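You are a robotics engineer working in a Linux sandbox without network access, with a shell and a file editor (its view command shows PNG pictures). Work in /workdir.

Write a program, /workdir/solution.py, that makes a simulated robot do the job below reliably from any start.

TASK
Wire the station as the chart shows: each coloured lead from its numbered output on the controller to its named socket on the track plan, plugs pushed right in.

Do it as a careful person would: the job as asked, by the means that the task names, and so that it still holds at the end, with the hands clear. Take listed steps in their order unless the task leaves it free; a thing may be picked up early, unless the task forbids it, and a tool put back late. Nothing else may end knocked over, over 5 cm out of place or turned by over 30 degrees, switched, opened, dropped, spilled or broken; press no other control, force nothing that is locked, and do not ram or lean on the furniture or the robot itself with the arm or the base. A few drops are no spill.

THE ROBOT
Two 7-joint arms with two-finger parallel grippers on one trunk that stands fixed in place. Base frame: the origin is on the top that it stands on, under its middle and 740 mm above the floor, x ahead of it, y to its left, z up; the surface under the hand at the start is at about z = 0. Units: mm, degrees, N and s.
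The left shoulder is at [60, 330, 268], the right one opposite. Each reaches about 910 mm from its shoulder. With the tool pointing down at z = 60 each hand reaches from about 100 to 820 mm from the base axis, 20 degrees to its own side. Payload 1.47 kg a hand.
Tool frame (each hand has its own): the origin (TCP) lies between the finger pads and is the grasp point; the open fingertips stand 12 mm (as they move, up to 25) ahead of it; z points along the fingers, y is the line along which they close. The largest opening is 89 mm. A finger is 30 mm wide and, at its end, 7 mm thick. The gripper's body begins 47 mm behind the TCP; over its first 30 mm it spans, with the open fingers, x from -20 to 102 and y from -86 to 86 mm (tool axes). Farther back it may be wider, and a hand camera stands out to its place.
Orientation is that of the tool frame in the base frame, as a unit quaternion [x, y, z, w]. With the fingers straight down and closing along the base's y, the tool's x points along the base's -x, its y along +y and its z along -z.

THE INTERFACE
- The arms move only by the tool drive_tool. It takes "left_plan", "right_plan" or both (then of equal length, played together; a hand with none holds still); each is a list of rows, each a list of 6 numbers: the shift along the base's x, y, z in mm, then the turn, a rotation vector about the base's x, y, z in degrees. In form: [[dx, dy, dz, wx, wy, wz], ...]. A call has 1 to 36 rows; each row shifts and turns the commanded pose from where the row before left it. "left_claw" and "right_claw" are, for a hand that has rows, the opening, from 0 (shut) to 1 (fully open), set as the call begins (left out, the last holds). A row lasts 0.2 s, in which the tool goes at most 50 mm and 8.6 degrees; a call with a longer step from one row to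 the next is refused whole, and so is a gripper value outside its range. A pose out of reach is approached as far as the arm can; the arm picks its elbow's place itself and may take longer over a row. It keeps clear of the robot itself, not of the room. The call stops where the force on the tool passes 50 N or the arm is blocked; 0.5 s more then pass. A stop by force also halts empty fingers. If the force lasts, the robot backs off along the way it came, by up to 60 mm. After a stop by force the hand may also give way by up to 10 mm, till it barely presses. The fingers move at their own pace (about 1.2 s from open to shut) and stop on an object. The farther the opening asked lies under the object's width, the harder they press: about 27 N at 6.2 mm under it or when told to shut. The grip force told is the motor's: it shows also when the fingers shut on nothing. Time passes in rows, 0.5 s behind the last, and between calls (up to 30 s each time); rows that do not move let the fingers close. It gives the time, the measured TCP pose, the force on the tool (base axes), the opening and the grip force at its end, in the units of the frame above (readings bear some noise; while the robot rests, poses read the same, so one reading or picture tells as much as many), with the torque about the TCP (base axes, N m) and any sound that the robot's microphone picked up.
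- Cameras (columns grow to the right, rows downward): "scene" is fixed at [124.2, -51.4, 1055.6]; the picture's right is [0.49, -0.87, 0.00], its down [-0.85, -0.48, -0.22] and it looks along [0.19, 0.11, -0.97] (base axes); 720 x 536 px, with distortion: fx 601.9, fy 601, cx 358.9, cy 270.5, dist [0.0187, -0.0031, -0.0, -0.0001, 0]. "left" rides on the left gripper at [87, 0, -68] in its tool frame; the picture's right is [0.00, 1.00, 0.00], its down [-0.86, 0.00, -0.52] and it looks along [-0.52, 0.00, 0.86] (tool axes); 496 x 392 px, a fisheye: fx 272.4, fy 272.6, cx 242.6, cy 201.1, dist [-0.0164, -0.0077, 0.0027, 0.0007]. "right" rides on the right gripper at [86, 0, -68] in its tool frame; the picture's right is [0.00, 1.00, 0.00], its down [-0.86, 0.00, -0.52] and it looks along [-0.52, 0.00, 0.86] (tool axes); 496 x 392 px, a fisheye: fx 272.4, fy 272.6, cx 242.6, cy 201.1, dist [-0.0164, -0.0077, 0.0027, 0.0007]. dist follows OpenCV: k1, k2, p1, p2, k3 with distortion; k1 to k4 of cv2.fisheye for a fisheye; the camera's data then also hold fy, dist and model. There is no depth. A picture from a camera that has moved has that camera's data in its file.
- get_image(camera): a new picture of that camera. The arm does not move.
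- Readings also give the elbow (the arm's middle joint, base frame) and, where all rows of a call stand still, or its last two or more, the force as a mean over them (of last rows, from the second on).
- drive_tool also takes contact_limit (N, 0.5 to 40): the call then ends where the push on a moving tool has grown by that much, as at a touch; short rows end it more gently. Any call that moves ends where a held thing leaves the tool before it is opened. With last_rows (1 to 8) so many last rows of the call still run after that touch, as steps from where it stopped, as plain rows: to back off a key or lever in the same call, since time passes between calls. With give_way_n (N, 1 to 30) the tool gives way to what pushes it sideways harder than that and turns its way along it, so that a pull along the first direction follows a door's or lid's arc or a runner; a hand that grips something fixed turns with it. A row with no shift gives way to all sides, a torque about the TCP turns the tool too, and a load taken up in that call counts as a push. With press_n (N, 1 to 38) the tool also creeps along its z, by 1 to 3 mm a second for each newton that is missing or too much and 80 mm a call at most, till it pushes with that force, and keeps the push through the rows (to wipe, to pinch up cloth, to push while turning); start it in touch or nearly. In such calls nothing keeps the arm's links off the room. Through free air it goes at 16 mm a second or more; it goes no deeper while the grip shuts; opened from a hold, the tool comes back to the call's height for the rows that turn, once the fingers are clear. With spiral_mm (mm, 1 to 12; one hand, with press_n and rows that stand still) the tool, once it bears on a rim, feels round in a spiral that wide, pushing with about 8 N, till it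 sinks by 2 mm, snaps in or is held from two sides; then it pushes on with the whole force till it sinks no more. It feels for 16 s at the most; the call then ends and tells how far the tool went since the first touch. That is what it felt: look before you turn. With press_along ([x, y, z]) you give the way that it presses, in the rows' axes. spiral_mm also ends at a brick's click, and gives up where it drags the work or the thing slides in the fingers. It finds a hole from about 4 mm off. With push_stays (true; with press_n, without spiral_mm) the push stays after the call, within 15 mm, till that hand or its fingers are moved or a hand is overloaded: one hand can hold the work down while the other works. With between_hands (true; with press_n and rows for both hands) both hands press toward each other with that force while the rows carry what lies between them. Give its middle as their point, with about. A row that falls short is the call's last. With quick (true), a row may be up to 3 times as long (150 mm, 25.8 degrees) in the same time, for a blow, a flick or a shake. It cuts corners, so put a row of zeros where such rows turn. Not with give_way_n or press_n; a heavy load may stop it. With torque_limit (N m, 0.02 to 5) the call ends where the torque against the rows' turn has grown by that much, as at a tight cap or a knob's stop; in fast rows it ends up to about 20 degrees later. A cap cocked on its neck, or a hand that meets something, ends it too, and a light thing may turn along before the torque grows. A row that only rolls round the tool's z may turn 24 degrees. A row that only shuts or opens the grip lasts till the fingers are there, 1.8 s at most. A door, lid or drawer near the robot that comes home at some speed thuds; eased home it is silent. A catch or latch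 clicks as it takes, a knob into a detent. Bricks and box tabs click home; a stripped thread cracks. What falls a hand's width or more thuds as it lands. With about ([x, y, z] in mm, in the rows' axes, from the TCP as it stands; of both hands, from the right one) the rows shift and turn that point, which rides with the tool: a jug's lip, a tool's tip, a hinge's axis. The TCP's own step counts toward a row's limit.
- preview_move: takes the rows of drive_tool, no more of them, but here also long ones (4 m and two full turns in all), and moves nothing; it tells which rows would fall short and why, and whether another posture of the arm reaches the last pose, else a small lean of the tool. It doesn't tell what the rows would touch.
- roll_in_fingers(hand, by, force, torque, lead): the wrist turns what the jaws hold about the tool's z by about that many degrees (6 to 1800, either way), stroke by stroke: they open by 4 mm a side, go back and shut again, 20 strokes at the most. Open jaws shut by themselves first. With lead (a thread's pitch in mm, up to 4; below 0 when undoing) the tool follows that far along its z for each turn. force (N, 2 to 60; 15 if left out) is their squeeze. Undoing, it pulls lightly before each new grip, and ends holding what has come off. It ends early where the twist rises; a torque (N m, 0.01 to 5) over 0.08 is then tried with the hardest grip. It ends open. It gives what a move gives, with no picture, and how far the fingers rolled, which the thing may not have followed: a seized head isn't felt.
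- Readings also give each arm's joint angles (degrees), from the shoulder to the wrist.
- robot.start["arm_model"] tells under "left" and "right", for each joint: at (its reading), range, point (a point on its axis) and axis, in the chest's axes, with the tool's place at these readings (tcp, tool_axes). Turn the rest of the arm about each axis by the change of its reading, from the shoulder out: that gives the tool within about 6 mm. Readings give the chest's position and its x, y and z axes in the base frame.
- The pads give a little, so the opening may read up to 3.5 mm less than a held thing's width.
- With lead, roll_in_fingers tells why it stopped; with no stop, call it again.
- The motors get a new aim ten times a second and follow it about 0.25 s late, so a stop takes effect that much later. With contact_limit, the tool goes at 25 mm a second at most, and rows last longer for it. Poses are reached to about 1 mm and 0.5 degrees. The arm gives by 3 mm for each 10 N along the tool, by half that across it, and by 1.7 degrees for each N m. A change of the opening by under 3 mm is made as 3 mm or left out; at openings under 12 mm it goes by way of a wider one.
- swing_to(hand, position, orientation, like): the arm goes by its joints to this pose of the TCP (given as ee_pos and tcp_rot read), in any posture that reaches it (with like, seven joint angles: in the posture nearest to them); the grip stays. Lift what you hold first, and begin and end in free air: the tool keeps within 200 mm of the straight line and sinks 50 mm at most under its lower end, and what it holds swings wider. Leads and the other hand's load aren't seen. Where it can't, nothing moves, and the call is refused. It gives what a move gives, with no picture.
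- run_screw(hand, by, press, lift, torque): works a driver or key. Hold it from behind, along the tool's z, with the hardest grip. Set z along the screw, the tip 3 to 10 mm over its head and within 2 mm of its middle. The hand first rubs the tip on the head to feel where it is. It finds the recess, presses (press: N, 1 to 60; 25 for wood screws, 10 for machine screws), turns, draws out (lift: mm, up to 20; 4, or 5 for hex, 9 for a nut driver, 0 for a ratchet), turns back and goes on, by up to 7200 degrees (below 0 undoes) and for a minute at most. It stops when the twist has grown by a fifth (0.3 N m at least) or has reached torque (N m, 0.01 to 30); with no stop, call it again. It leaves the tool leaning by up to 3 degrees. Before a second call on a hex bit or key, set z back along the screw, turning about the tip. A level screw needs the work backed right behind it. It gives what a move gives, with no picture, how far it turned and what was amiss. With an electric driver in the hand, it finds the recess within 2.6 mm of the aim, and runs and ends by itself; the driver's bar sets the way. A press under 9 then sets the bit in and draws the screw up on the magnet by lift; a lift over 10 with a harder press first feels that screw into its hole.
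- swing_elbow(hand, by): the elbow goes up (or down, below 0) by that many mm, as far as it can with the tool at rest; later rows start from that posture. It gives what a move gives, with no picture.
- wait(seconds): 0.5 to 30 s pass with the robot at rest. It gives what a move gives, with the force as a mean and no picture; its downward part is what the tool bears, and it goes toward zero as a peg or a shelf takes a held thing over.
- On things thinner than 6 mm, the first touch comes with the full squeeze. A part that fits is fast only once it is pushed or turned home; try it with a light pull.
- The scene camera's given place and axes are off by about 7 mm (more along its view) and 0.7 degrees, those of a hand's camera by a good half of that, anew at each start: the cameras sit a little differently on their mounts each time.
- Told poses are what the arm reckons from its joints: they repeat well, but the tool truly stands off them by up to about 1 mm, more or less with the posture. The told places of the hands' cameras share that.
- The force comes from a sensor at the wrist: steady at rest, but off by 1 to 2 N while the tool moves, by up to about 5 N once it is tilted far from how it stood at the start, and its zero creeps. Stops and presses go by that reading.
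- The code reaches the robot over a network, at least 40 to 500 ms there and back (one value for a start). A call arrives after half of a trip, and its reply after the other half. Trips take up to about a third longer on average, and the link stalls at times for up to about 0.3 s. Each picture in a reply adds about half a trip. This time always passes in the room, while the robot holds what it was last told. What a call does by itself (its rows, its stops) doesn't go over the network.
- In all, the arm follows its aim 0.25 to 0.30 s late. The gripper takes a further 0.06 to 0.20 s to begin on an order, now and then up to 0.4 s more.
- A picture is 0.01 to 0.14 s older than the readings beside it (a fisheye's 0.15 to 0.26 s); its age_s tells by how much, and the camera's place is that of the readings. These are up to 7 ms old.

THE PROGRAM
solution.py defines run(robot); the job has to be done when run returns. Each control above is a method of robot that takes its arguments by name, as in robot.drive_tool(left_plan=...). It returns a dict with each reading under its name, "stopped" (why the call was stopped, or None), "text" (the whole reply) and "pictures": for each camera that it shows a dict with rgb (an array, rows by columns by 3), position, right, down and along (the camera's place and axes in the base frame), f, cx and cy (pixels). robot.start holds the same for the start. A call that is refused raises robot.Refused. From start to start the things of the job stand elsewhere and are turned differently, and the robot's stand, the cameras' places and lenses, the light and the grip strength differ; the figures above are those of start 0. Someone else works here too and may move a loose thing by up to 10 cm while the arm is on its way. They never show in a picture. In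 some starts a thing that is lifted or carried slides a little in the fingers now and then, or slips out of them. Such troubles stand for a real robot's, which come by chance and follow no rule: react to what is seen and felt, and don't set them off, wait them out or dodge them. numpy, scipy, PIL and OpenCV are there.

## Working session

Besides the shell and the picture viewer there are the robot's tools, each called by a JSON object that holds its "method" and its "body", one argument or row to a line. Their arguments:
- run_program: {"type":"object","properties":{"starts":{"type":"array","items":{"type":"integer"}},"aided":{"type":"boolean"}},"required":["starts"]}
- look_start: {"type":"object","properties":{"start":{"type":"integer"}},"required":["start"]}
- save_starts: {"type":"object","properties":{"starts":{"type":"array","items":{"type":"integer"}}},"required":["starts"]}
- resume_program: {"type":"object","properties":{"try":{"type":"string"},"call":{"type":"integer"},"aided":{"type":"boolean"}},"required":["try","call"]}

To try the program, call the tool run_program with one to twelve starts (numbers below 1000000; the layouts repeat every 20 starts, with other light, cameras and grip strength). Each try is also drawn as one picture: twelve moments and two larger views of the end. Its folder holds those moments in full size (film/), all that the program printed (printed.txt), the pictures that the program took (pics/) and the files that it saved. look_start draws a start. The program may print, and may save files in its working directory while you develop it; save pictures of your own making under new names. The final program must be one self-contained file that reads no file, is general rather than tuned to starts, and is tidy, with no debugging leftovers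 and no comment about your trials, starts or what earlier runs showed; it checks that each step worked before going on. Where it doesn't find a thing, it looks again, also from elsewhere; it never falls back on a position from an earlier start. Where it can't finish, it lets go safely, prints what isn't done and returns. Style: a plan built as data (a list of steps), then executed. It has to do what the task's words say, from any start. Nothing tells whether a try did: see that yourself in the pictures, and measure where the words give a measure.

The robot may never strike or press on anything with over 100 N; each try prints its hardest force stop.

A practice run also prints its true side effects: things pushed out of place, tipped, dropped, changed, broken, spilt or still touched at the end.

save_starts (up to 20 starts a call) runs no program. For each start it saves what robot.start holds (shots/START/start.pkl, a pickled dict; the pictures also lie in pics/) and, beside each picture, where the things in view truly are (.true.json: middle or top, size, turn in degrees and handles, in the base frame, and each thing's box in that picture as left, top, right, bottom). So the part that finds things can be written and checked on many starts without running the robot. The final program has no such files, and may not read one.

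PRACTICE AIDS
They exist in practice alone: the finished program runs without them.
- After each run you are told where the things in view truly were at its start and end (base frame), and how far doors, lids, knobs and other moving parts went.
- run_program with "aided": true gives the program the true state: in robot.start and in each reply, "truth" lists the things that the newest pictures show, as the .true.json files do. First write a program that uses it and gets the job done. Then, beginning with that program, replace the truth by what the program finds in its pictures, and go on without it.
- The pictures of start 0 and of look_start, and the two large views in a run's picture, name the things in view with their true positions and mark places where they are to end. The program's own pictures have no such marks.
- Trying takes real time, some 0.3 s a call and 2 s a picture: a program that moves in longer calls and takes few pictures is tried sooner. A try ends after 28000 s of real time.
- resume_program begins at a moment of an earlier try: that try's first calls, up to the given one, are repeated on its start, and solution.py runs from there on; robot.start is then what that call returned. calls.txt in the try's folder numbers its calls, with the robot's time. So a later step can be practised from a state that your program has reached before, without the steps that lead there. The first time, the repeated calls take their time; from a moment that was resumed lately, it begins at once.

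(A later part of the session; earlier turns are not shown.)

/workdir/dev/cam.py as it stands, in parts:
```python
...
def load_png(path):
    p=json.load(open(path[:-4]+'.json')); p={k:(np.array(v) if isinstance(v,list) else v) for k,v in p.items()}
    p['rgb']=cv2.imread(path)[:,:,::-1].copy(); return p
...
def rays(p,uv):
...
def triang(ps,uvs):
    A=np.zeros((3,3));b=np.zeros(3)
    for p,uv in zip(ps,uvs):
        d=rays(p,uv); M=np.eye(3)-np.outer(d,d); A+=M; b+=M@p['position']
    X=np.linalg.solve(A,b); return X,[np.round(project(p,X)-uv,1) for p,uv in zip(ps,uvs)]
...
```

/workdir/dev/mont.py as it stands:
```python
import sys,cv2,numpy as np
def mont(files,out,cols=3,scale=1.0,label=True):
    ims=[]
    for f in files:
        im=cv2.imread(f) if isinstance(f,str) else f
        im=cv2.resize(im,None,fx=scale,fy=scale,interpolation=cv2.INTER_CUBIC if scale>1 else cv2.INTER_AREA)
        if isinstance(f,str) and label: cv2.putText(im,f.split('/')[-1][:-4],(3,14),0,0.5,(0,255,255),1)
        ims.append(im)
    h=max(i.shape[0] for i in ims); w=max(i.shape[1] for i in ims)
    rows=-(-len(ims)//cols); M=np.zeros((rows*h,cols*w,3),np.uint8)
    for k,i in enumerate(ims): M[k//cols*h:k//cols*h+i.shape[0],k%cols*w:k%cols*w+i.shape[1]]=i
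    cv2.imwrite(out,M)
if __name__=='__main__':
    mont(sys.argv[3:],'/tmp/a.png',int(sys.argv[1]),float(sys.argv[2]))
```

View /tmp/a.png

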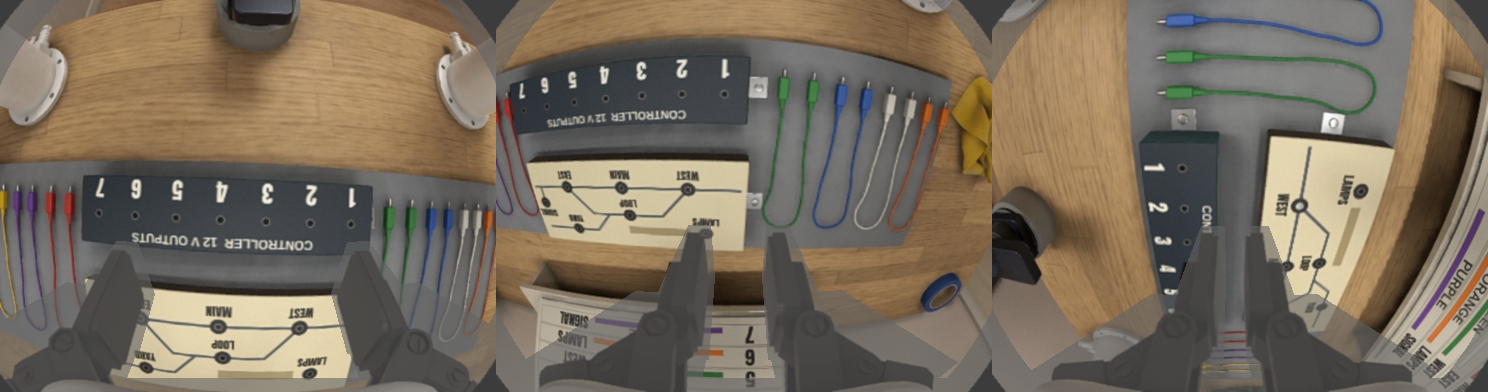

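{"method": "run_program", "body": {
  "starts": [1,3,4,6,7,14,17,18]
}}

```text
start 1: the program ran to its end; ended at 40 s after 26 calls; force stops 0; side effects: none; picture: runs/005_start1/film.png
truly, at the start (base frame, mm): red lead middle [362.0, -193.0, 14.0]; red plug middle [252.0, -174.0, 18.0], turned 89.0 degrees; red plug middle [252.0, -207.0, 18.0], turned 89.0 degrees; blue lead middle [373.0, 284.0, 14.0]; blue plug middle [264.0, 303.0, 18.0], turned 89.0 degrees; blue plug middle [263.0, 270.0, 18.0], turned 89.0 degrees; yellow lead middle [359.0, -334.0, 14.0]; yellow plug middle [249.0, -314.0, 18.0], turned 89.0 degrees; yellow plug middle [248.0, -347.0, 18.0], turned 89.0 degrees; green lead middle [372.0, 216.0, 14.0]; green plug middle [262.0, 236.0, 18.0], turned 89.0 degrees; green plug middle [261.0, 203.0, 18.0], turned 89.0 degrees; white lead middle [375.0, 350.0, 14.0]; white plug middle [265.0, 369.0, 18.0], turned 89.0 degrees; white plug middle [264.0, 336.0, 18.0], turned 89.0 degrees; purple lead middle [361.0, -264.0, 14.0]
truly, at the end (base frame, mm): red lead middle [362.0, -193.0, 14.0]; red plug middle [252.0, -174.0, 18.0], turned 89.0 degrees; red plug middle [252.0, -207.0, 18.0], turned 89.0 degrees; blue lead middle [373.0, 284.0, 14.0]; blue plug middle [264.0, 303.0, 18.0], turned 89.0 degrees; blue plug middle [263.0, 270.0, 18.0], turned 89.0 degrees; yellow lead middle [359.0, -334.0, 14.0]; yellow plug middle [249.0, -314.0, 18.0], turned 89.0 degrees; yellow plug middle [248.0, -347.0, 18.0], turned 89.0 degrees; green lead middle [372.0, 216.0, 14.0]; green plug middle [262.0, 236.0, 18.0], turned 89.0 degrees; green plug middle [261.0, 203.0, 18.0], turned 89.0 degrees; white lead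 middle [375.0, 350.0, 14.0]; white plug middle [265.0, 369.0, 18.0], turned 89.0 degrees; white plug middle [264.0, 336.0, 18.0], turned 89.0 degrees; purple lead middle [361.0, -264.0, 14.0]
   l n=5  at 299.1 399.6 329.6 err -0.9 -0.4 -0.4/0.3 F -0.3 0.0 0.0 op 88.8 J [49, -64, -34, 135, -31, 102, -120] 
   r n=8  at 300.5 -400.0 330.1 err 0.5 -0.0 0.1/0.3 F -0.4 -0.2 -0.3 op 88.8 J [5, -47, -13, 137, -10, 89, -149] 
   l n=8  at 356.8 60.6 311.4 err 0.4 0.6 -0.4/0.3 F -0.2 0.3 0.1 op 88.8 J [87, -8, -47, 108, 4, 89, -140] 
   l look #0
[2.61448844e+02 1.29220928e+01 7.10542736e-15] -0.029399051601892795
   l n=9  at 358.5 120.2 186.8 err 0.6 -0.1 -1.1/0.2 F -0.3 0.1 -0.3 op 88.8 J [68, -23, -36, 144, -5, 53, -74] 
   l look #1
   l n=11  at 374.0 21.9 133.2 err 0.8 -0.3 -1.2/0.3 F 0.2 0.2 1.2 op 88.8 J [69, 33, -39, 96, 28, 94, -174] 
   l look #2
   l n=8  at 336.9 18.1 196.0 err 0.8 -0.2 -0.8/0.2 F 0.3 -0.7 0.1 op 88.8 J [94, -13, -37, 135, -28, 56, -87] 
   l look #3
[ 0.99 -2.23 -0.48 -0.56 -0.    0.16] [262.56  13.89   0.32] -1.7023863746776546
   l n=5  at 423.0 11.5 392.5 err 1.4 0.0 -0.2/0.1 F 1.0 -1.6 -0.1 op 88.8 J [92, -22, -31, 121, -53, 66, -101] 
   l look #4
   l n=9  at 357.6 325.4 160.1 err 0.4 0.3 -1.7/0.5 F 0.0 0.3 0.2 op 88.8 J [73, -53, -68, 142, -36, 79, -117] 
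   l look #5
   l n=5  at 301.5 400.1 328.3 err 1.5 0.1 -1.7/0.3 F 0.1 -0.2 0.1 op 88.8 J [53, -65, -35, 134, -33, 104, -117] 
   r n=8  at 356.9 -59.1 311.8 err 0.5 0.9 0.0/0.3 F -0.5 0.1 0.3 op 88.8 J [28, -5, 9, 108, 10, 90, -145] 
   r look #6
[265.04755518  13.83015734   0.        ] -0.03327324322433514
   r n=9  at 360.7 -97.8 187.8 err 1.8 0.1 -0.1/0.3 F -0.4 -0.4 0.1 op 88.8 J [21, -16, 12, 141, 16, 54, -88] 
   r look #7
   r n=11  at 375.7 -0.2 133.5 err 0.2 0.3 -0.9/0.2 F -0.5 0.2 1.4 op 88.8 J [26, 30, 16, 94, 7, 88, -155] 
   r look #8
   r n=8  at 342.0 10.4 196.8 err 0.4 0.7 -0.0/0.2 F 0.5 -0.3 -1.1 op 88.8 J [35, -6, 21, 130, -16, 53, -94] 
   r look #9
[-1.31 -3.57 -2.11 -0.04  0.29  0.12] [261.67  14.96   0.48] -1.784511072678554
   r n=7  at 343.9 -299.3 161.0 err 0.7 0.9 -0.8/0.2 F -0.7 0.0 0.6 op 88.8 J [20, -22, -19, 148, 1, 66, -147] 
   r look #10
   r n=5  at 301.2 -398.9 329.0 err 1.2 1.1 -1.0/0.2 F -0.2 0.2 -0.2 op 88.8 J [11, -48, -17, 137, -12, 90, -145] 
cpu 3

start 3: the program ran to its end; ended at 39 s after 26 calls; force stops 0; side effects: none; picture: runs/005_start3/film.png
truly, at the start (base frame, mm): red lead middle [309.0, -141.0, 14.0]; red plug middle [199.0, -122.0, 18.0], turned 89.0 degrees; red plug middle [198.0, -155.0, 18.0], turned 89.0 degrees; blue lead middle [317.0, 336.0, 14.0]; blue plug middle [208.0, 355.0, 18.0], turned 89.0 degrees; blue plug middle [207.0, 322.0, 18.0], turned 89.0 degrees; yellow lead middle [306.0, -281.0, 14.0]; yellow plug middle [196.0, -262.0, 18.0], turned 89.0 degrees; yellow plug middle [196.0, -295.0, 18.0], turned 89.0 degrees; green lead middle [316.0, 269.0, 14.0]; green plug middle [206.0, 288.0, 18.0], turned 89.0 degrees; green plug middle [206.0, 255.0, 18.0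], turned 89.0 degrees; white lead middle [319.0, 403.0, 14.0]; white plug middle [209.0, 422.0, 18.0], turned 89.0 degrees; white plug middle [208.0, 389.0, 18.0], turned 89.0 degrees; purple lead middle [308.0, -211.0, 14.0]
truly, at the end (base frame, mm): red lead middle [309.0, -141.0, 14.0]; red plug middle [199.0, -122.0, 18.0], turned 89.0 degrees; red plug middle [198.0, -155.0, 18.0], turned 89.0 degrees; blue lead middle [317.0, 336.0, 14.0]; blue plug middle [208.0, 355.0, 18.0], turned 89.0 degrees; blue plug middle [207.0, 322.0, 18.0], turned 89.0 degrees; yellow lead middle [306.0, -281.0, 14.0]; yellow plug middle [196.0, -262.0, 18.0], turned 89.0 degrees; yellow plug middle [196.0, -295.0, 18.0], turned 89.0 degrees; green lead middle [316.0, 269.0, 14.0]; green plug middle [206.0, 288.0, 18.0], turned 89.0 degrees; green plug middle [206.0, 255.0, 18.0], turned 89.0 degrees; white lead middle [319.0, 403.0, 14.0]; white plug middle [209.0, 422.0, 18.0], turned 89.0 degrees; white plug middle [208.0, 389.0, 18.0], turned 89.0 degrees; purple lead middle [308.0, -211.0, 14.0]
   l n=9  at 300.0 399.0 328.8 err -0.0 -1.0 -1.2/0.3 F 0.0 -0.2 0.2 op 88.7 J [-73, -59, 32, 135, 27, 98, 164] 
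   r n=10  at 300.7 -399.0 329.5 err 0.7 1.0 -0.5/0.2 F -0.1 0.3 0.2 op 88.7 J [7, -47, -14, 137, -11, 89, -148] 
   l n=8  at 356.4 59.7 311.6 err -0.0 -0.3 -0.2/0.2 F 0.9 0.6 -0.5 op 88.7 J [-73, -64, 62, 102, 55, 124, 172] 
   l look #0
[204.49710224  68.91701411   0.        ] -0.023551739351426244
   l n=9  at 329.1 118.7 249.1 err 28.4 -58.0 61.2/35.2 F 0.4 0.3 -0.6 op 88.7 J [-95, -107, 38, 123, 72, 155, 175] 
   l look #1
   l n=7  at 315.6 78.3 134.7 err -0.5 -0.4 0.3/0.4 F 1.7 1.6 -0.8 op 88.7 J [-82, -99, 69, 109, 69, 144, 141] 
   l look #2
   l n=8  at 300.1 76.4 161.1 err 20.8 2.2 -35.7/34.3 F 0.7 0.7 -0.6 op 88.7 J [-52, -67, 73, 130, 57, 101, 176] 
   l look #3
[-7.1   1.42  1.81 -0.05  0.33  0.13] [2.0632e+02 6.4490e+01 2.0000e-02] -1.431193437966029
   l n=7  at 316.0 74.6 219.9 err -48.6 6.9 -172.8/41.9 F -0.2 -0.1 -0.1 op 88.7 J [-47, -75, 62, 131, 57, 100, 175] 
   l look #4
   l n=7  at 299.1 380.2 161.5 err 0.5 -1.2 -0.3/0.2 F 0.7 0.6 -0.6 op 88.7 J [-80, -53, 56, 150, 38, 87, 157] 
   l look #5
   l n=4  at 300.1 399.4 329.8 err 0.1 -0.6 -0.2/0.1 F 0.0 0.1 0.1 op 88.7 J [-79, -62, 33, 135, 29, 101, 160] 
   r n=8  at 356.8 -58.8 311.1 err 0.4 1.2 -0.7/0.2 F -0.3 -0.1 0.0 op 88.7 J [31, -5, 6, 108, 9, 90, -145] 
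   r look #6
[208.68347722  68.30192854   0.        ] -0.02282174230764406
   r n=9  at 303.4 -41.9 187.3 err 0.4 0.8 -0.6/0.2 F 0.0 0.1 0.3 op 88.7 J [28, -19, 16, 143, 18, 52, -77] 
   r look #7
   r n=11  at 320.1 55.5 133.8 err 0.7 0.7 -0.6/0.2 F -0.2 0.3 0.1 op 88.7 J [32, 30, 18, 95, 11, 86, -148] 
   r look #8
   r n=8  at 285.6 64.2 196.0 err 0.7 0.2 -0.8/0.2 F -0.3 0.3 -0.2 op 88.7 J [45, -2, 21, 126, -17, 56, -84] 
   r look #9
[ 2.4  -0.74  2.84 -0.09  0.07 -0.68] [207.09  66.86   2.12] -0.41422947733877286
   r n=7  at 290.1 -245.6 160.0 err 0.3 -0.1 -1.8/0.3 F -0.2 0.4 0.3 op 88.7 J [30, -33, -18, 156, 1, 66, -135] 
   r look #10
   r n=5  at 300.4 -399.7 328.2 err 0.4 0.3 -1.8/0.3 F -0.2 0.1 0.3 op 88.7 J [18, -50, -21, 137, -16, 91, -141] 
cpu 3

start 4: the program ran to its end; ended at 47 s after 26 calls; force stops 0; side effects: none; picture: runs/005_start4/film.png
truly, at the start (base frame, mm): red lead middle [384.0, -239.0, 14.0]; red plug middle [273.0, -229.0, 18.0], turned 94.0 degrees; red plug middle [275.0, -262.0, 18.0], turned 94.0 degrees; blue lead middle [355.0, 238.0, 14.0]; blue plug middle [244.0, 247.0, 18.0], turned 94.0 degrees; blue plug middle [246.0, 214.0, 18.0], turned 94.0 degrees; yellow lead middle [393.0, -379.0, 14.0]; yellow plug middle [282.0, -369.0, 18.0], turned 94.0 degrees; yellow plug middle [284.0, -402.0, 18.0], turned 94.0 degrees; green lead middle [359.0, 170.0, 14.0]; green plug middle [248.0, 180.0, 18.0], turned 94.0 degrees; green plug middle [250.0, 147.0, 18.0], turned 94.0 degrees; white lead middle [351.0, 304.0, 14.0]; white plug middle [240.0, 314.0, 18.0], turned 94.0 degrees; white plug middle [242.0, 281.0, 18.0], turned 94.0 degrees; purple lead middle [389.0, -309.0, 14.0]
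truly, at the end (base frame, mm): red lead middle [384.0, -239.0, 14.0]; red plug middle [273.0, -229.0, 18.0], turned 94.0 degrees; red plug middle [275.0, -262.0, 18.0], turned 94.0 degrees; blue lead middle [355.0, 238.0, 14.0]; blue plug middle [244.0, 247.0, 18.0], turned 94.0 degrees; blue plug middle [246.0, 214.0, 18.0], turned 94.0 degrees; yellow lead middle [393.0, -379.0, 14.0]; yellow plug middle [282.0, -369.0, 18.0], turned 94.0 degrees; yellow plug middle [284.0, -402.0, 18.0], turned 94.0 degrees; green lead middle [359.0, 170.0, 14.0]; green plug middle [248.0, 180.0, 18.0], turned 94.0 degrees; green plug middle [250.0, 147.0, 18.0], turned 94.0 degrees; white lead middle [351.0, 304.0, 14.0]; white plug middle [240.0, 314.0, 18.0], turned 94.0 degrees; white plug middle [242.0, 281.0, 18.0], turned 94.0 degrees; purple lead middle [389.0, -309.0, 14.0]
   l n=7  at 299.1 400.0 329.5 err -0.9 0.0 -0.5/0.2 F 0.2 -0.3 0.2 op 88.8 J [23, -52, -24, 137, -18, 92, -138] 
   r n=6  at 299.0 -400.7 329.5 err -1.0 -0.7 -0.5/0.4 F 0.1 -0.4 0.2 op 88.8 J [45, -62, -33, 135, -29, 100, -123] 
   l n=8  at 356.9 60.4 312.4 err 0.5 0.4 0.6/0.2 F 0.1 0.5 -0.3 op 88.8 J [49, -6, -11, 108, 8, 90, -143] 
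   l look #0
[265.61614729 -42.54061889   0.        ] 0.06802609285586098
   l n=9  at 358.1 71.9 188.2 err 0.1 0.4 0.3/0.1 F 0.1 -0.4 -0.5 op 88.8 J [42, -14, -5, 139, 11, 52, -80] 
   l look #1
   l n=11  at 376.3 -25.5 133.3 err 1.1 -0.0 -1.1/0.2 F -0.1 1.3 -0.7 op 88.8 J [42, 32, -2, 89, 15, 91, -159] 
   l look #2
   l n=8  at 344.3 -39.1 196.4 err 1.1 -0.0 -0.4/0.2 F -0.2 -0.2 0.4 op 88.8 J [59, -1, 0, 125, -18, 54, -91] 
   l look #3
[-0.71 -3.16  9.94 -0.7   0.12 -0.08] [266.92 -40.03  -0.37] 3.8267887469333837
   l n=5  at 426.9 -39.3 392.6 err 1.2 -0.2 -0.1/0.3 F -0.4 -1.7 1.7 op 88.8 J [56, -10, 2, 114, -41, 59, -106] 
   l look #4
   l n=9  at 334.3 272.6 160.5 err 0.3 0.5 -1.3/0.4 F 0.1 0.6 -0.9 op 88.8 J [48, -30, -41, 150, -10, 66, -132] 
   l look #5
   l n=5  at 300.5 400.4 329.0 err 0.5 0.4 -1.0/0.2 F 0.3 0.2 0.0 op 88.8 J [32, -55, -28, 136, -23, 95, -132] 
   r n=8  at 356.8 -59.8 310.9 err 0.4 0.2 -0.9/0.3 F 0.0 -0.2 -0.1 op 88.8 J [79, -7, -40, 108, 5, 89, -141] 
   r look #6
[268.40040194 -40.88032834   0.        ] 0.05038551132040971
   r n=9  at 365.5 -147.3 187.4 err -0.1 -0.6 -0.5/0.2 F 0.2 -0.2 0.4 op 88.8 J [60, -24, -33, 145, -4, 54, -79] 
   r look #7
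   r n=11  at 380.7 -48.5 132.8 err 0.2 -0.0 -1.6/0.3 F -0.1 -0.2 0.1 op 88.8 J [66, 30, -37, 100, 24, 93, -175] 
   r look #8
   r n=8  at 342.7 -47.3 196.6 err 0.3 -0.6 -0.2/0.3 F -0.1 -0.1 -0.4 op 88.8 J [81, -16, -28, 139, -27, 54, -90] 
   r look #9
[ 2.59 -0.36  7.4  -0.08 -0.38  0.26] [268.24 -40.94   1.29] 2.740740275864076
   r n=7  at 370.2 -352.1 160.4 err 0.2 0.1 -1.4/0.3 F -0.1 -0.2 0.0 op 88.8 J [64, -39, -66, 141, -27, 73, -131] 
   r look #10
   r n=5  at 300.1 -400.5 329.0 err 0.1 -0.5 -1.0/0.1 F -0.1 -0.2 -0.1 op 88.8 J [43, -60, -32, 135, -28, 99, -124] 
cpu 3

start 6: the program ran to its end; ended at 42 s after 26 calls; force stops 0; side effects: none; picture: runs/005_start6/film.png
truly, at the start (base frame, mm): red lead middle [369.0, -147.0, 14.0]; red plug middle [259.0, -126.0, 18.0], turned 88.0 degrees; red plug middle [258.0, -159.0, 18.0], turned 88.0 degrees; blue lead middle [387.0, 330.0, 14.0]; blue plug middle [278.0, 351.0, 18.0], turned 88.0 degrees; blue plug middle [277.0, 318.0, 18.0], turned 88.0 degrees; yellow lead middle [363.0, -287.0, 14.0]; yellow plug middle [254.0, -266.0, 18.0], turned 88.0 degrees; yellow plug middle [252.0, -299.0, 18.0], turned 88.0 degrees; green lead middle [385.0, 263.0, 14.0]; green plug middle [276.0, 284.0, 18.0], turned 88.0 degrees; green plug middle [274.0, 251.0, 18.0], turned 88.0 degrees; white lead middle [390.0, 397.0, 14.0]; white plug middle [281.0, 418.0, 18.0], turned 88.0 degrees; white plug middle [280.0, 385.0, 18.0], turned 88.0 degrees; purple lead middle [366.0, -217.0, 14.0]
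truly, at the end (base frame, mm): red lead middle [369.0, -147.0, 14.0]; red plug middle [259.0, -126.0, 18.0], turned 88.0 degrees; red plug middle [258.0, -159.0, 18.0], turned 88.0 degrees; blue lead middle [387.0, 330.0, 14.0]; blue plug middle [278.0, 351.0, 18.0], turned 88.0 degrees; blue plug middle [277.0, 318.0, 18.0], turned 88.0 degrees; yellow lead middle [363.0, -287.0, 14.0]; yellow plug middle [254.0, -266.0, 18.0], turned 88.0 degrees; yellow plug middle [252.0, -299.0, 18.0], turned 88.0 degrees; green lead middle [385.0, 263.0, 14.0]; green plug middle [276.0, 284.0, 18.0], turned 88.0 degrees; green plug middle [274.0, 251.0, 18.0], turned 88.0 degrees; white lead middle [390.0, 397.0, 14.0]; white plug middle [281.0, 418.0, 18.0], turned 88.0 degrees; white plug middle [280.0, 385.0, 18.0], turned 88.0 degrees; purple lead middle [366.0, -217.0, 14.0]
   l n=5  at 299.8 400.5 330.3 err -0.2 0.5 0.3/0.3 F -0.3 0.3 0.4 op 89.0 J [32, -55, -28, 136, -23, 95, -132] 
   r n=8  at 299.1 -399.8 330.3 err -0.9 0.2 0.3/0.4 F 0.1 0.0 0.4 op 89.0 J [13, -49, -18, 137, -13, 90, -144] 
   l n=8  at 356.2 59.9 311.4 err -0.2 -0.1 -0.4/0.1 F -0.1 -0.3 0.2 op 89.0 J [59, -6, -21, 108, 7, 89, -142] 
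   l look #0
[269.80996473  58.2212471    0.        ] -0.04834675902066317
   l n=9  at 367.1 164.6 187.3 err 0.2 0.4 -0.6/0.2 F 0.2 -0.2 0.4 op 89.0 J [44, -23, -21, 146, 3, 55, -87] 
   l look #1
   l n=11  at 382.9 66.8 133.8 err 1.1 0.8 -0.6/0.2 F -0.2 -0.9 0.2 op 89.0 J [52, 25, -22, 102, 17, 90, -171] 
   l look #2
   l n=8  at 345.2 65.1 196.5 err 1.3 1.1 -0.3/0.2 F -0.1 0.0 0.2 op 89.0 J [60, -17, -10, 142, -21, 52, -97] 
   l look #3
[ 2.35  1.49  1.61 -0.11  0.24  0.16] [271.85  62.4    0.65] -2.8899028839615135
   l n=5  at 431.7 57.0 392.3 err 1.8 1.2 -0.4/0.3 F 1.0 0.0 0.2 op 89.0 J [58, -25, -8, 127, -43, 56, -112] 
   l look #4
   l n=9  at 371.6 371.4 161.4 err 0.8 1.7 -0.4/0.1 F -0.2 -0.3 0.2 op 89.0 J [53, -28, -60, 141, -18, 70, -142] 
   l look #5
   l n=5  at 301.1 402.0 329.4 err 1.1 2.0 -0.6/0.2 F -0.2 0.5 0.5 op 89.0 J [34, -55, -29, 136, -24, 95, -131] 
   r n=8  at 357.0 -60.7 312.6 err 0.6 -0.7 0.8/0.2 F 0.2 0.1 -0.2 op 89.0 J [38, -5, -1, 108, 9, 90, -144] 
   r look #6
[273.53800583  57.62261336   0.        ] -0.041976532549730224
   r n=9  at 368.7 -53.9 188.3 err 1.6 0.8 0.4/0.1 F 0.2 0.2 -0.3 op 89.0 J [33, -10, 4, 136, 13, 52, -81] 
   r look #7
   r n=11  at 385.0 42.8 134.6 err 1.2 0.2 0.2/0.2 F 0.1 0.0 0.1 op 89.0 J [33, 36, 11, 83, 10, 92, -153] 
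   r look #8
   r n=8  at 351.4 53.3 196.9 err 1.1 -0.4 0.1/0.1 F 0.4 -0.3 -0.3 op 89.0 J [48, 2, 11, 121, -18, 55, -91] 
   r look #9
[ 3.53  0.61 -4.38  0.14  0.19 -0.54] [272.38  62.58   0.68] -2.06860236435083
   r n=7  at 349.2 -257.3 161.5 err -0.1 -0.7 -0.3/0.3 F 0.2 0.0 0.0 op 89.0 J [32, -21, -24, 146, 2, 64, -140] 
   r look #10
   r n=5  at 300.0 -400.1 329.0 err 0.0 -0.1 -1.0/0.2 F 0.1 0.2 0.4 op 89.0 J [18, -50, -21, 137, -16, 91, -141] 
cpu 3

start 7: the program ran to its end; ended at 52 s after 26 calls; force stops 0; side effects: none; picture: runs/005_start7/film.png
truly, at the start (base frame, mm): red lead middle [288.0, -150.0, 14.0]; red plug middle [178.0, -134.0, 18.0], turned 90.0 degrees; red plug middle [178.0, -166.0, 18.0], turned 90.0 degrees; blue lead middle [288.0, 327.0, 14.0]; blue plug middle [178.0, 343.0, 18.0], turned 90.0 degrees; blue plug middle [178.0, 311.0, 18.0], turned 90.0 degrees; yellow lead middle [289.0, -290.0, 14.0]; yellow plug middle [178.0, -274.0, 18.0], turned 90.0 degrees; yellow plug middle [178.0, -306.0, 18.0], turned 90.0 degrees; green lead middle [288.0, 260.0, 14.0]; green plug middle [178.0, 276.0, 18.0], turned 90.0 degrees; green plug middle [178.0, 243.0, 18.0], turned 90.0 degrees; white lead middle [288.0, 394.0, 14.0]; white plug middle [178.0, 410.0, 18.0], turned 90.0 degrees; white plug middle [178.0, 377.0, 18.0], turned 90.0 degrees; purple lead middle [289.0, -220.0, 14.0]
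truly, at the end (base frame, mm): red lead middle [288.0, -150.0, 14.0]; red plug middle [178.0, -134.0, 18.0], turned 90.0 degrees; red plug middle [178.0, -166.0, 18.0], turned 90.0 degrees; blue lead middle [288.0, 327.0, 14.0]; blue plug middle [178.0, 343.0, 18.0], turned 90.0 degrees; blue plug middle [178.0, 311.0, 18.0], turned 90.0 degrees; yellow lead middle [289.0, -290.0, 14.0]; yellow plug middle [178.0, -274.0, 18.0], turned 90.0 degrees; yellow plug middle [178.0, -306.0, 18.0], turned 90.0 degrees; green lead middle [288.0, 260.0, 14.0]; green plug middle [178.0, 276.0, 18.0], turned 90.0 degrees; green plug middle [178.0, 243.0, 18.0], turned 90.0 degrees; white lead middle [288.0, 394.0, 14.0]; white plug middle [178.0, 410.0, 18.0], turned 90.0 degrees; white plug middle [178.0, 377.0, 18.0], turned 90.0 degrees; purple lead middle [289.0, -220.0, 14.0]
   l n=9  at 299.5 400.4 328.9 err -0.5 0.4 -1.1/0.2 F -0.5 0.5 0.3 op 88.8 J [-74, -59, 32, 135, 27, 99, 163] 
   r n=10  at 300.1 -399.3 330.6 err 0.1 0.7 0.6/0.4 F 0.3 0.4 0.1 op 88.8 J [8, -47, -15, 137, -11, 90, -148] 
   l n=8  at 356.9 59.5 310.7 err 0.5 -0.5 -1.1/0.3 F -0.2 0.2 0.1 op 88.8 J [-74, -65, 62, 101, 55, 125, 171] 
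   l look #0
[1.78700073e+02 4.98465602e+01 7.10542736e-15] -0.0009970084775543302
   l n=9  at 318.5 106.5 253.4 err 44.5 -52.7 65.5/37.7 F 0.1 0.2 0.2 op 88.8 J [-93, -106, 38, 122, 71, 155, 175] 
   l look #1
   l n=7  at 289.4 61.7 134.3 err -0.5 0.3 -0.1/0.4 F -0.4 -0.2 0.4 op 88.8 J [-78, -100, 68, 111, 70, 145, 144] 
   l look #2
   l n=8  at 273.1 58.3 162.1 err 18.9 3.7 -34.7/33.5 F -0.2 -0.2 0.1 op 88.8 J [-50, -79, 69, 131, 63, 111, 175] 
   l look #3
[ 5.77  3.04  6.28 -0.21  0.01 -0.31] [1.8413e+02 5.4840e+01 1.4000e-01] 0.14236073446070924
   l n=7  at 273.0 58.3 162.1 err -65.9 8.5 -230.6/55.0 F -0.2 0.3 0.1 op 88.8 J [-50, -79, 69, 131, 63, 111, 175] 
   l look #4
   l n=7  at 267.8 363.1 162.9 err 1.3 0.1 1.1/0.1 F -0.3 0.0 0.3 op 88.8 J [-69, -57, 49, 156, 36, 88, 160] 
   l look #5
   l n=4  at 301.3 399.6 330.3 err 1.3 -0.4 0.3/0.4 F -0.1 0.1 0.0 op 88.8 J [-74, -59, 32, 135, 27, 99, 163] 
   r n=8  at 356.9 -58.6 311.9 err 0.5 1.4 0.1/0.1 F 0.4 0.1 -1.0 op 88.8 J [32, -5, 5, 108, 9, 90, -144] 
   r look #6
[178.70368192  52.64041883   0.        ] -0.007077679140957733
   r n=9  at 274.4 -57.0 188.0 err 0.7 0.3 0.1/0.2 F 0.4 0.7 -0.4 op 88.8 J [27, -26, 19, 149, 22, 54, -78] 
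   r look #7
   r n=11  at 290.5 41.8 134.1 err 0.8 1.4 -0.3/0.3 F 1.0 -0.3 -1.2 op 88.8 J [33, 24, 18, 104, 13, 82, -149] 
   r look #8
   r n=8  at 254.9 48.4 196.3 err 0.5 0.4 -0.5/0.1 F -0.4 0.8 0.7 op 88.8 J [43, -7, 26, 130, -14, 56, -83] 
   r look #9
[ 4.    3.14 -0.25 -0.47 -0.3  -0.04] [184.61  54.94   0.36] -0.34115186912005363
   r n=7  at 265.5 -260.1 161.6 err 1.2 0.7 -0.2/0.2 F 0.5 0.4 -1.0 op 88.8 J [29, -41, -19, 161, -2, 70, -134] 
   r look #10
   r n=5  at 301.0 -399.3 329.4 err 1.0 0.7 -0.6/0.3 F -0.1 0.6 -0.1 op 88.8 J [19, -50, -21, 136, -16, 92, -140] 
cpu 3

start 14: the program ran to its end; ended at 50 s after 26 calls; force stops 0; side effects: none; picture: runs/005_start14/film.png
truly, at the start (base frame, mm): red lead middle [288.0, -250.0, 14.0]; red plug middle [178.0, -234.0, 18.0], turned 90.0 degrees; red plug middle [178.0, -266.0, 18.0], turned 90.0 degrees; blue lead middle [288.0, 227.0, 14.0]; blue plug middle [178.0, 243.0, 18.0], turned 90.0 degrees; blue plug middle [178.0, 211.0, 18.0], turned 90.0 degrees; yellow lead middle [289.0, -390.0, 14.0]; yellow plug middle [178.0, -374.0, 18.0], turned 90.0 degrees; yellow plug middle [178.0, -406.0, 18.0], turned 90.0 degrees; green lead middle [288.0, 160.0, 14.0]; green plug middle [178.0, 176.0, 18.0], turned 90.0 degrees; green plug middle [178.0, 143.0, 18.0], turned 90.0 degrees; white lead middle [288.0, 294.0, 14.0]; white plug middle [178.0, 310.0, 18.0], turned 90.0 degrees; white plug middle [178.0, 277.0, 18.0], turned 90.0 degrees; purple lead middle [289.0, -320.0, 14.0]
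truly, at the end (base frame, mm): red lead middle [288.0, -250.0, 14.0]; red plug middle [178.0, -234.0, 18.0], turned 90.0 degrees; red plug middle [178.0, -266.0, 18.0], turned 90.0 degrees; blue lead middle [288.0, 227.0, 14.0]; blue plug middle [178.0, 243.0, 18.0], turned 90.0 degrees; blue plug middle [178.0, 211.0, 18.0], turned 90.0 degrees; yellow lead middle [289.0, -390.0, 14.0]; yellow plug middle [178.0, -374.0, 18.0], turned 90.0 degrees; yellow plug middle [178.0, -406.0, 18.0], turned 90.0 degrees; green lead middle [288.0, 160.0, 14.0]; green plug middle [178.0, 176.0, 18.0], turned 90.0 degrees; green plug middle [178.0, 143.0, 18.0], turned 90.0 degrees; white lead middle [288.0, 294.0, 14.0]; white plug middle [178.0, 310.0, 18.0], turned 90.0 degrees; white plug middle [178.0, 277.0, 18.0], turned 90.0 degrees; purple lead middle [289.0, -320.0, 14.0]
   l n=7  at 301.0 400.1 331.0 err 1.0 0.1 1.0/0.1 F -0.1 0.0 0.0 op 88.8 J [18, -50, -21, 136, -16, 91, -141] 
   r n=6  at 300.4 -399.0 330.1 err 0.4 1.0 0.1/0.2 F 0.0 0.2 0.1 op 88.8 J [38, -57, -30, 135, -25, 97, -128] 
   l n=8  at 356.8 61.6 313.2 err 0.4 1.6 1.4/0.1 F -0.2 0.2 -0.3 op 88.8 J [43, -6, -6, 108, 8, 90, -144] 
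   l look #0
[181.40423072 -48.70588837   0.        ] -0.0105785033249827
   l n=9  at 278.1 59.7 188.2 err 1.0 -0.3 0.3/0.2 F -0.1 0.2 -0.3 op 88.8 J [38, -25, 8, 149, 16, 52, -74] 
   l look #1
   l n=11  at 293.2 -37.7 133.6 err 0.4 0.2 -0.8/0.3 F -0.6 -0.4 -0.5 op 88.8 J [43, 23, 6, 104, 16, 84, -153] 
   l look #2
   l n=8  at 257.3 -43.6 196.9 err 0.7 0.1 0.1/0.4 F 0.4 -0.1 0.0 op 88.8 J [54, -8, 15, 131, -16, 56, -82] 
   l look #3
[ 5.61 -3.19  1.92 -0.61  0.22 -0.83] [183.98 -44.64  -0.51] 0.3878605057444756
   l n=5  at 342.6 -48.5 392.7 err 1.0 0.7 0.0/0.1 F 0.5 -0.1 0.4 op 88.8 J [51, -16, 16, 118, -38, 65, -100] 
   l look #4
   l n=9  at 271.8 264.7 160.6 err -0.1 0.5 -1.2/0.2 F -0.7 0.3 0.0 op 88.8 J [42, -44, -33, 160, -11, 70, -126] 
   l look #5
   l n=5  at 300.4 400.8 328.7 err 0.4 0.8 -1.3/0.3 F 0.5 0.2 -0.1 op 88.8 J [32, -54, -28, 136, -22, 95, -132] 
   r n=8  at 357.0 -60.8 311.8 err 0.6 -0.8 0.0/0.2 F 0.4 -0.9 -0.1 op 88.8 J [68, -6, -29, 108, 6, 89, -142] 
   r look #6
[183.70622396 -51.65270346   0.        ] 0.009202064356835297
   r n=9  at 279.0 -160.5 187.5 err -0.3 -0.1 -0.4/0.3 F -0.1 -0.7 0.4 op 88.8 J [48, -41, -16, 159, -1, 59, -75] 
   r look #7
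   r n=11  at 294.7 -62.5 133.1 err -0.4 0.1 -1.3/0.3 F 0.7 -0.3 -0.9 op 88.8 J [69, 13, -31, 120, 19, 83, -167] 
   r look #8
   r n=8  at 258.4 -57.2 196.3 err -0.5 -0.6 -0.5/0.4 F -0.4 0.4 0.1 op 88.8 J [72, -26, -9, 148, -23, 58, -84] 
   r look #9
[ 3.62 -1.17 -3.49 -0.61 -0.07  0.93] [185.9  -45.18   0.47] -0.4430596163292681
   r n=7  at 274.1 -365.1 161.7 err 0.3 -0.5 -0.1/0.2 F 0.2 -0.8 -0.4 op 88.8 J [44, -58, -52, 156, -32, 83, -128] 
   r look #10
   r n=4  at 299.5 -400.8 329.0 err -0.5 -0.8 -1.0/0.2 F -0.2 0.1 -0.3 op 88.8 J [42, -60, -32, 135, -28, 99, -125] 
cpu 3

start 17: the program ran to its end; ended at 49 s after 26 calls; force stops 0; side effects: none; picture: runs/005_start17/film.png
truly, at the start (base frame, mm): red lead middle [392.0, -87.0, 14.0]; red plug middle [281.0, -76.0, 18.0], turned 93.0 degrees; red plug middle [283.0, -109.0, 18.0], turned 93.0 degrees; blue lead middle [368.0, 390.0, 14.0]; blue plug middle [258.0, 400.0, 18.0], turned 93.0 degrees; blue plug middle [259.0, 367.0, 18.0], turned 93.0 degrees; yellow lead middle [399.0, -227.0, 14.0]; yellow plug middle [288.0, -216.0, 18.0], turned 93.0 degrees; yellow plug middle [290.0, -249.0, 18.0], turned 93.0 degrees; green lead middle [372.0, 322.0, 14.0]; green plug middle [261.0, 334.0, 18.0], turned 93.0 degrees; green plug middle [263.0, 301.0, 18.0], turned 93.0 degrees; white lead middle [365.0, 456.0, 14.0]; white plug middle [254.0, 467.0, 18.0], turned 93.0 degrees; white plug middle [256.0, 434.0, 18.0], turned 93.0 degrees; purple lead middle [396.0, -157.0, 14.0]
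truly, at the end (base frame, mm): red lead middle [392.0, -87.0, 14.0]; red plug middle [281.0, -76.0, 18.0], turned 93.0 degrees; red plug middle [283.0, -109.0, 18.0], turned 93.0 degrees; blue lead middle [368.0, 390.0, 14.0]; blue plug middle [258.0, 400.0, 18.0], turned 93.0 degrees; blue plug middle [259.0, 367.0, 18.0], turned 93.0 degrees; yellow lead middle [399.0, -227.0, 14.0]; yellow plug middle [288.0, -216.0, 18.0], turned 93.0 degrees; yellow plug middle [290.0, -249.0, 18.0], turned 93.0 degrees; green lead middle [372.0, 322.0, 14.0]; green plug middle [261.0, 334.0, 18.0], turned 93.0 degrees; green plug middle [263.0, 301.0, 18.0], turned 93.0 degrees; white lead middle [365.0, 456.0, 14.0]; white plug middle [254.0, 467.0, 18.0], turned 93.0 degrees; white plug middle [256.0, 434.0, 18.0], turned 93.0 degrees; purple lead middle [396.0, -157.0, 14.0]
   l n=9  at 299.8 400.5 331.7 err -0.2 0.5 1.7/0.4 F 0.1 -0.1 0.1 op 88.9 J [-76, -59, 32, 135, 28, 100, 162] 
   r n=10  at 300.3 -400.3 329.7 err 0.3 -0.3 -0.3/0.1 F -0.1 -0.1 -0.1 op 88.9 J [6, -47, -14, 137, -10, 89, -148] 
   l n=8  at 356.2 60.0 312.4 err -0.2 0.0 0.6/0.3 F 0.3 0.1 0.1 op 88.9 J [-74, -66, 61, 101, 56, 126, 171] 
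   l look #0
[ 2.79554378e+02  1.09695287e+02 -7.10542736e-15] 0.05225409531312438
   l n=9  at 366.2 157.2 238.8 err -6.4 -65.5 50.9/28.5 F 0.1 -0.2 0.1 op 88.9 J [-105, -109, 38, 122, 75, 155, 175] 
   l look #1
   l n=8  at 388.9 125.5 133.1 err -0.7 0.0 -1.3/0.5 F 0.0 -0.1 0.0 op 88.9 J [-96, -98, 70, 101, 69, 140, 135] 
   l look #2
   l n=8  at 372.6 118.9 165.4 err 15.9 5.4 -31.4/29.8 F 0.2 0.2 0.3 op 88.9 J [-78, -100, 61, 124, 74, 127, 157] 
   l look #3
[-0.8  -0.3   1.62  0.25 -0.01  0.03] [276.98 109.31   1.49] 2.3424462637021994
   l n=7  at 439.0 112.6 393.3 err -0.6 0.3 0.6/0.3 F 0.1 -0.1 0.4 op 88.9 J [-96, -113, 21, 129, 93, 120, 158] 
   l look #4
   l n=9  at 352.7 424.5 161.2 err 0.3 0.4 -0.6/0.1 F 0.1 0.1 0.0 op 88.9 J [-118, -91, 66, 134, 61, 118, 130] 
   l look #5
   l n=4  at 300.1 400.5 330.2 err 0.1 0.5 0.2/0.3 F 0.3 -0.3 0.1 op 88.9 J [-115, -85, 35, 131, 44, 124, 132] 
   r n=8  at 357.2 -58.9 311.8 err 0.8 1.1 0.0/0.3 F -0.2 -0.2 -0.1 op 88.9 J [29, -5, 8, 108, 10, 90, -144] 
   r look #6
[2.78470237e+02 1.14955920e+02 7.10542736e-15] 0.04935356040053415
   r n=9  at 376.2 9.6 187.7 err 0.6 0.6 -0.2/0.2 F -0.2 0.5 -0.1 op 88.9 J [29, -1, 14, 126, 12, 51, -74] 
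   r look #7
   r n=11  at 392.4 107.2 133.3 err 1.9 -0.1 -1.1/0.1 F -0.2 -0.2 -0.2 op 88.9 J [32, 50, 23, 63, 2, 98, -144] 
   r look #8
   r n=8  at 365.0 108.3 176.1 err 12.5 -0.9 -20.7/18.7 F -0.5 0.0 0.1 op 88.9 J [-5, 60, 90, 99, -59, 88, -79] 
   r look #9
[-2.69 -0.6  -6.71 -0.15  0.03  0.08] [278.58 114.39   3.25] 2.8023602258555833
   r n=7  at 380.5 -195.7 162.3 err 0.7 0.7 0.5/0.2 F -0.3 0.0 -0.1 op 88.9 J [-71, 75, 107, 134, -52, 90, -84] 
   r look #10
   r n=6  at 373.4 -201.9 179.9 err 73.4 198.1 -150.1/14.4 F -0.3 0.0 -0.3 op 88.9 J [-73, 74, 111, 135, -50, 92, -84] stopped in row 3 (right hand): the arm was blocked (upper arm on something outside); the commanded pose is now
cpu 3

start 18: the program ran to its end; ended at 43 s after 26 calls; force stops 0; side effects: none; picture: runs/005_start18/film.png
truly, at the start (base frame, mm): red lead middle [340.0, -244.0, 14.0]; red plug middle [231.0, -217.0, 18.0], turned 85.0 degrees; red plug middle [228.0, -250.0, 18.0], turned 85.0 degrees; blue lead middle [383.0, 232.0, 14.0]; blue plug middle [275.0, 258.0, 18.0], turned 85.0 degrees; blue plug middle [272.0, 225.0, 18.0], turned 85.0 degrees; yellow lead middle [327.0, -384.0, 14.0]; yellow plug middle [219.0, -357.0, 18.0], turned 85.0 degrees; yellow plug middle [216.0, -389.0, 18.0], turned 85.0 degrees; green lead middle [377.0, 165.0, 14.0]; green plug middle [269.0, 191.0, 18.0], turned 85.0 degrees; green plug middle [266.0, 158.0, 18.0], turned 85.0 degrees; white lead middle [389.0, 298.0, 14.0]; white plug middle [281.0, 325.0, 18.0], turned 85.0 degrees; white plug middle [278.0, 292.0, 18.0], turned 85.0 degrees; purple lead middle [333.0, -314.0, 14.0]
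truly, at the end (base frame, mm): red lead middle [340.0, -244.0, 14.0]; red plug middle [231.0, -217.0, 18.0], turned 85.0 degrees; red plug middle [228.0, -250.0, 18.0], turned 85.0 degrees; blue lead middle [383.0, 232.0, 14.0]; blue plug middle [275.0, 258.0, 18.0], turned 85.0 degrees; blue plug middle [272.0, 225.0, 18.0], turned 85.0 degrees; yellow lead middle [327.0, -384.0, 14.0]; yellow plug middle [219.0, -357.0, 18.0], turned 85.0 degrees; yellow plug middle [216.0, -389.0, 18.0], turned 85.0 degrees; green lead middle [377.0, 165.0, 14.0]; green plug middle [269.0, 191.0, 18.0], turned 85.0 degrees; green plug middle [266.0, 158.0, 18.0], turned 85.0 degrees; white lead middle [389.0, 298.0, 14.0]; white plug middle [281.0, 325.0, 18.0], turned 85.0 degrees; white plug middle [278.0, 292.0, 18.0], turned 85.0 degrees; purple lead middle [333.0, -314.0, 14.0]
   l n=7  at 300.4 399.5 329.5 err 0.4 -0.5 -0.5/0.2 F -0.1 0.3 -0.1 op 88.8 J [32, -54, -28, 136, -22, 95, -132] 
   r n=7  at 299.8 -400.3 329.7 err -0.2 -0.3 -0.3/0.3 F -0.1 0.2 0.3 op 88.8 J [35, -56, -29, 136, -24, 96, -130] 
   l n=8  at 356.5 60.3 312.0 err 0.1 0.3 0.2/0.3 F -0.5 0.2 -0.4 op 88.8 J [59, -6, -20, 108, 7, 89, -142] 
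   l look #0
[ 2.53774127e+02 -2.86235724e+01  7.10542736e-15] -0.10067635056390391
   l n=9  at 353.1 73.5 187.1 err 0.4 -0.0 -0.8/0.2 F -0.1 0.6 0.4 op 88.8 J [53, -15, -16, 140, 7, 51, -77] 
   l look #1
   l n=11  at 366.9 -25.8 133.2 err 0.4 -0.7 -1.2/0.3 F -0.6 0.2 -0.9 op 88.8 J [52, 32, -13, 91, 20, 91, -162] 
   l look #2
   l n=8  at 327.3 -22.4 195.6 err 0.9 -0.7 -1.2/0.5 F 0.1 -0.1 -0.2 op 88.8 J [69, -5, -10, 130, -20, 54, -89] 
   l look #3
[-0.86  0.59 -1.8  -0.    0.15 -0.08] [ 2.543e+02 -3.000e+01 -1.900e-01] -5.434277134008074
   l n=5  at 414.9 -34.3 392.0 err 1.2 -0.6 -0.7/0.1 F 0.6 -0.1 0.3 op 88.8 J [70, -13, -10, 115, -44, 61, -103] 
   l look #4
   l n=9  at 370.7 279.9 159.8 err 1.4 -0.3 -2.0/0.2 F -0.4 0.5 0.3 op 88.8 J [60, -26, -54, 143, -12, 66, -133] 
   l look #5
   l n=5  at 301.0 399.6 327.8 err 1.0 -0.4 -2.2/0.2 F -0.1 0.2 -0.2 op 88.8 J [38, -57, -30, 136, -25, 97, -128] 
   r n=8  at 357.4 -60.9 311.2 err 1.0 -0.9 -0.6/0.2 F -0.1 -0.3 0.2 op 88.8 J [63, -6, -25, 108, 7, 89, -142] 
   r look #6
[256.00164072 -26.35606658   0.        ] -0.09373401447601594
   r n=9  at 348.5 -141.4 186.7 err 1.3 0.8 -1.2/0.2 F 0.1 0.0 0.0 op 88.8 J [50, -24, -21, 147, 2, 54, -81] 
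   r look #7
   r n=11  at 365.9 -45.1 132.7 err 1.0 0.3 -1.7/0.2 F -0.3 -0.3 0.3 op 88.8 J [58, 25, -25, 103, 20, 89, -170] 
   r look #8
   r n=8  at 335.4 -28.4 195.9 err 1.0 1.0 -0.9/0.5 F -0.2 -0.4 0.2 op 88.8 J [69, -13, -14, 137, -22, 53, -92] 
   r look #9
[-1.56  0.06  3.04  0.09 -0.64  0.65] [255.42 -30.76   0.3 ] -5.864927652309464
   r n=7  at 317.2 -340.6 160.6 err 0.0 0.6 -1.2/0.1 F -0.3 -0.1 0.2 op 88.8 J [48, -42, -52, 151, -23, 73, -132] 
   r look #10
   r n=4  at 300.9 -399.8 329.0 err 0.9 0.2 -1.0/0.2 F -0.1 -0.3 0.4 op 88.8 J [38, -57, -30, 136, -25, 97, -128] 
cpu 3
```

```bash
cd /workdir/runs; for d in $(ls -d 0* | tail -8); do echo $d; grep -v "^   " $d/printed.txt | cut -c1-150; done
```

```text
005_start1
[2.61448844e+02 1.29220928e+01 7.10542736e-15] -0.029399051601892795
[ 0.99 -2.23 -0.48 -0.56 -0.    0.16] [262.56  13.89   0.32] -1.7023863746776546
[265.04755518  13.83015734   0.        ] -0.03327324322433514
[-1.31 -3.57 -2.11 -0.04  0.29  0.12] [261.67  14.96   0.48] -1.784511072678554
cpu 3
005_start14
[181.40423072 -48.70588837   0.        ] -0.0105785033249827
[ 5.61 -3.19  1.92 -0.61  0.22 -0.83] [183.98 -44.64  -0.51] 0.3878605057444756
[183.70622396 -51.65270346   0.        ] 0.009202064356835297
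[ 3.62 -1.17 -3.49 -0.61 -0.07  0.93] [185.9  -45.18   0.47] -0.4430596163292681
cpu 3
005_start17
[ 2.79554378e+02  1.09695287e+02 -7.10542736e-15] 0.05225409531312438
[-0.8  -0.3   1.62  0.25 -0.01  0.03] [276.98 109.31   1.49] 2.3424462637021994
[2.78470237e+02 1.14955920e+02 7.10542736e-15] 0.04935356040053415
[-2.69 -0.6  -6.71 -0.15  0.03  0.08] [278.58 114.39   3.25] 2.8023602258555833
cpu 3
005_start18
[ 2.53774127e+02 -2.86235724e+01  7.10542736e-15] -0.10067635056390391
[-0.86  0.59 -1.8  -0.    0.15 -0.08] [ 2.543e+02 -3.000e+01 -1.900e-01] -5.434277134008074
[256.00164072 -26.35606658   0.        ] -0.09373401447601594
[-1.56  0.06  3.04  0.09 -0.64  0.65] [255.42 -30.76   0.3 ] -5.864927652309464
cpu 3
005_start3
[204.49710224  68.91701411   0.        ] -0.023551739351426244
[-7.1   1.42  1.81 -0.05  0.33  0.13] [2.0632e+02 6.4490e+01 2.0000e-02] -1.431193437966029
[208.68347722  68.30192854   0.        ] -0.02282174230764406
[ 2.4  -0.74  2.84 -0.09  0.07 -0.68] [207.09  66.86   2.12] -0.41422947733877286
cpu 3
005_start4
[265.61614729 -42.54061889   0.        ] 0.06802609285586098
[-0.71 -3.16  9.94 -0.7   0.12 -0.08] [266.92 -40.03  -0.37] 3.8267887469333837
[268.40040194 -40.88032834   0.        ] 0.05038551132040971
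[ 2.59 -0.36  7.4  -0.08 -0.38  0.26] [268.24 -40.94   1.29] 2.740740275864076
cpu 3
005_start6
[269.80996473  58.2212471    0.        ] -0.04834675902066317
[ 2.35  1.49  1.61 -0.11  0.24  0.16] [271.85  62.4    0.65] -2.8899028839615135
[273.53800583  57.62261336   0.        ] -0.041976532549730224
[ 3.53  0.61 -4.38  0.14  0.19 -0.54] [272.38  62.58   0.68] -2.06860236435083
cpu 3
005_start7
[1.78700073e+02 4.98465602e+01 7.10542736e-15] -0.0009970084775543302
[ 5.77  3.04  6.28 -0.21  0.01 -0.31] [1.8413e+02 5.4840e+01 1.4000e-01] 0.14236073446070924
[178.70368192  52.64041883   0.        ] -0.007077679140957733
[ 4.    3.14 -0.25 -0.47 -0.3  -0.04] [184.61  54.94   0.36] -0.34115186912005363
cpu 3
```

```bash
cd /workdir/dev
cat > g5.py <<'EOF'
from cam import *
P=lambda i:load_png(f'../shots/{i}/pics/000_scene.png')
print('head',triang([P(8),P(12),P(13)],[np.array(u,float) for u in [(322,392),(632,392),(82,387)]]))
print('arm tip',triang([P(0),P(10),P(16),P(12)],[np.array(u,float) for u in [(312,415),(248,405),(266,303),(432,372)]]))
for i,uv in ((10,(20,240)),(10,(190,425)),(17,(10,230)),(17,(290,455)),(7,(730-720,200))):
    p=P(i); d=rays(p,np.array(uv,float)); print(i,p['position'],p['position']-d*p['position'][1]/d[1])
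EOF
python3 g5.py; cd ../runs/005_start4/pics; python3 ../../../dev/mont.py 3 .85 $(ls *left.png | tail -6) $(ls *right.png | tail -1) ../../005_start17/film/11*.png
```

```text
head (array([-92.67549382, -12.70234982, 815.04392748]), [array([9.8, 1.7]), array([-5.5,  1.3]), array([-12.2,  -1.2])])
arm tip (array([ 66.47624434,   6.76603981, 101.33623243]), [array([-4.5,  7.1]), array([ 10.2, -10.1]), array([0.7, 8.3]), array([-6.1,  1.3])])
10 [-143.1 -460.6  822.9] [-105.92484893    0.          470.8469539 ]
10 [-143.1 -460.6  822.9] [-27.51621288   0.         133.57557871]
17 [-151.  -287.9  900.8] [-141.11742347    0.          656.09577397]
17 [-151.  -287.9  900.8] [-11.9704898    0.         162.20264279]
7 [-215.9 -288.5  939. ] [-156.60519167    0.          677.85239141]
```

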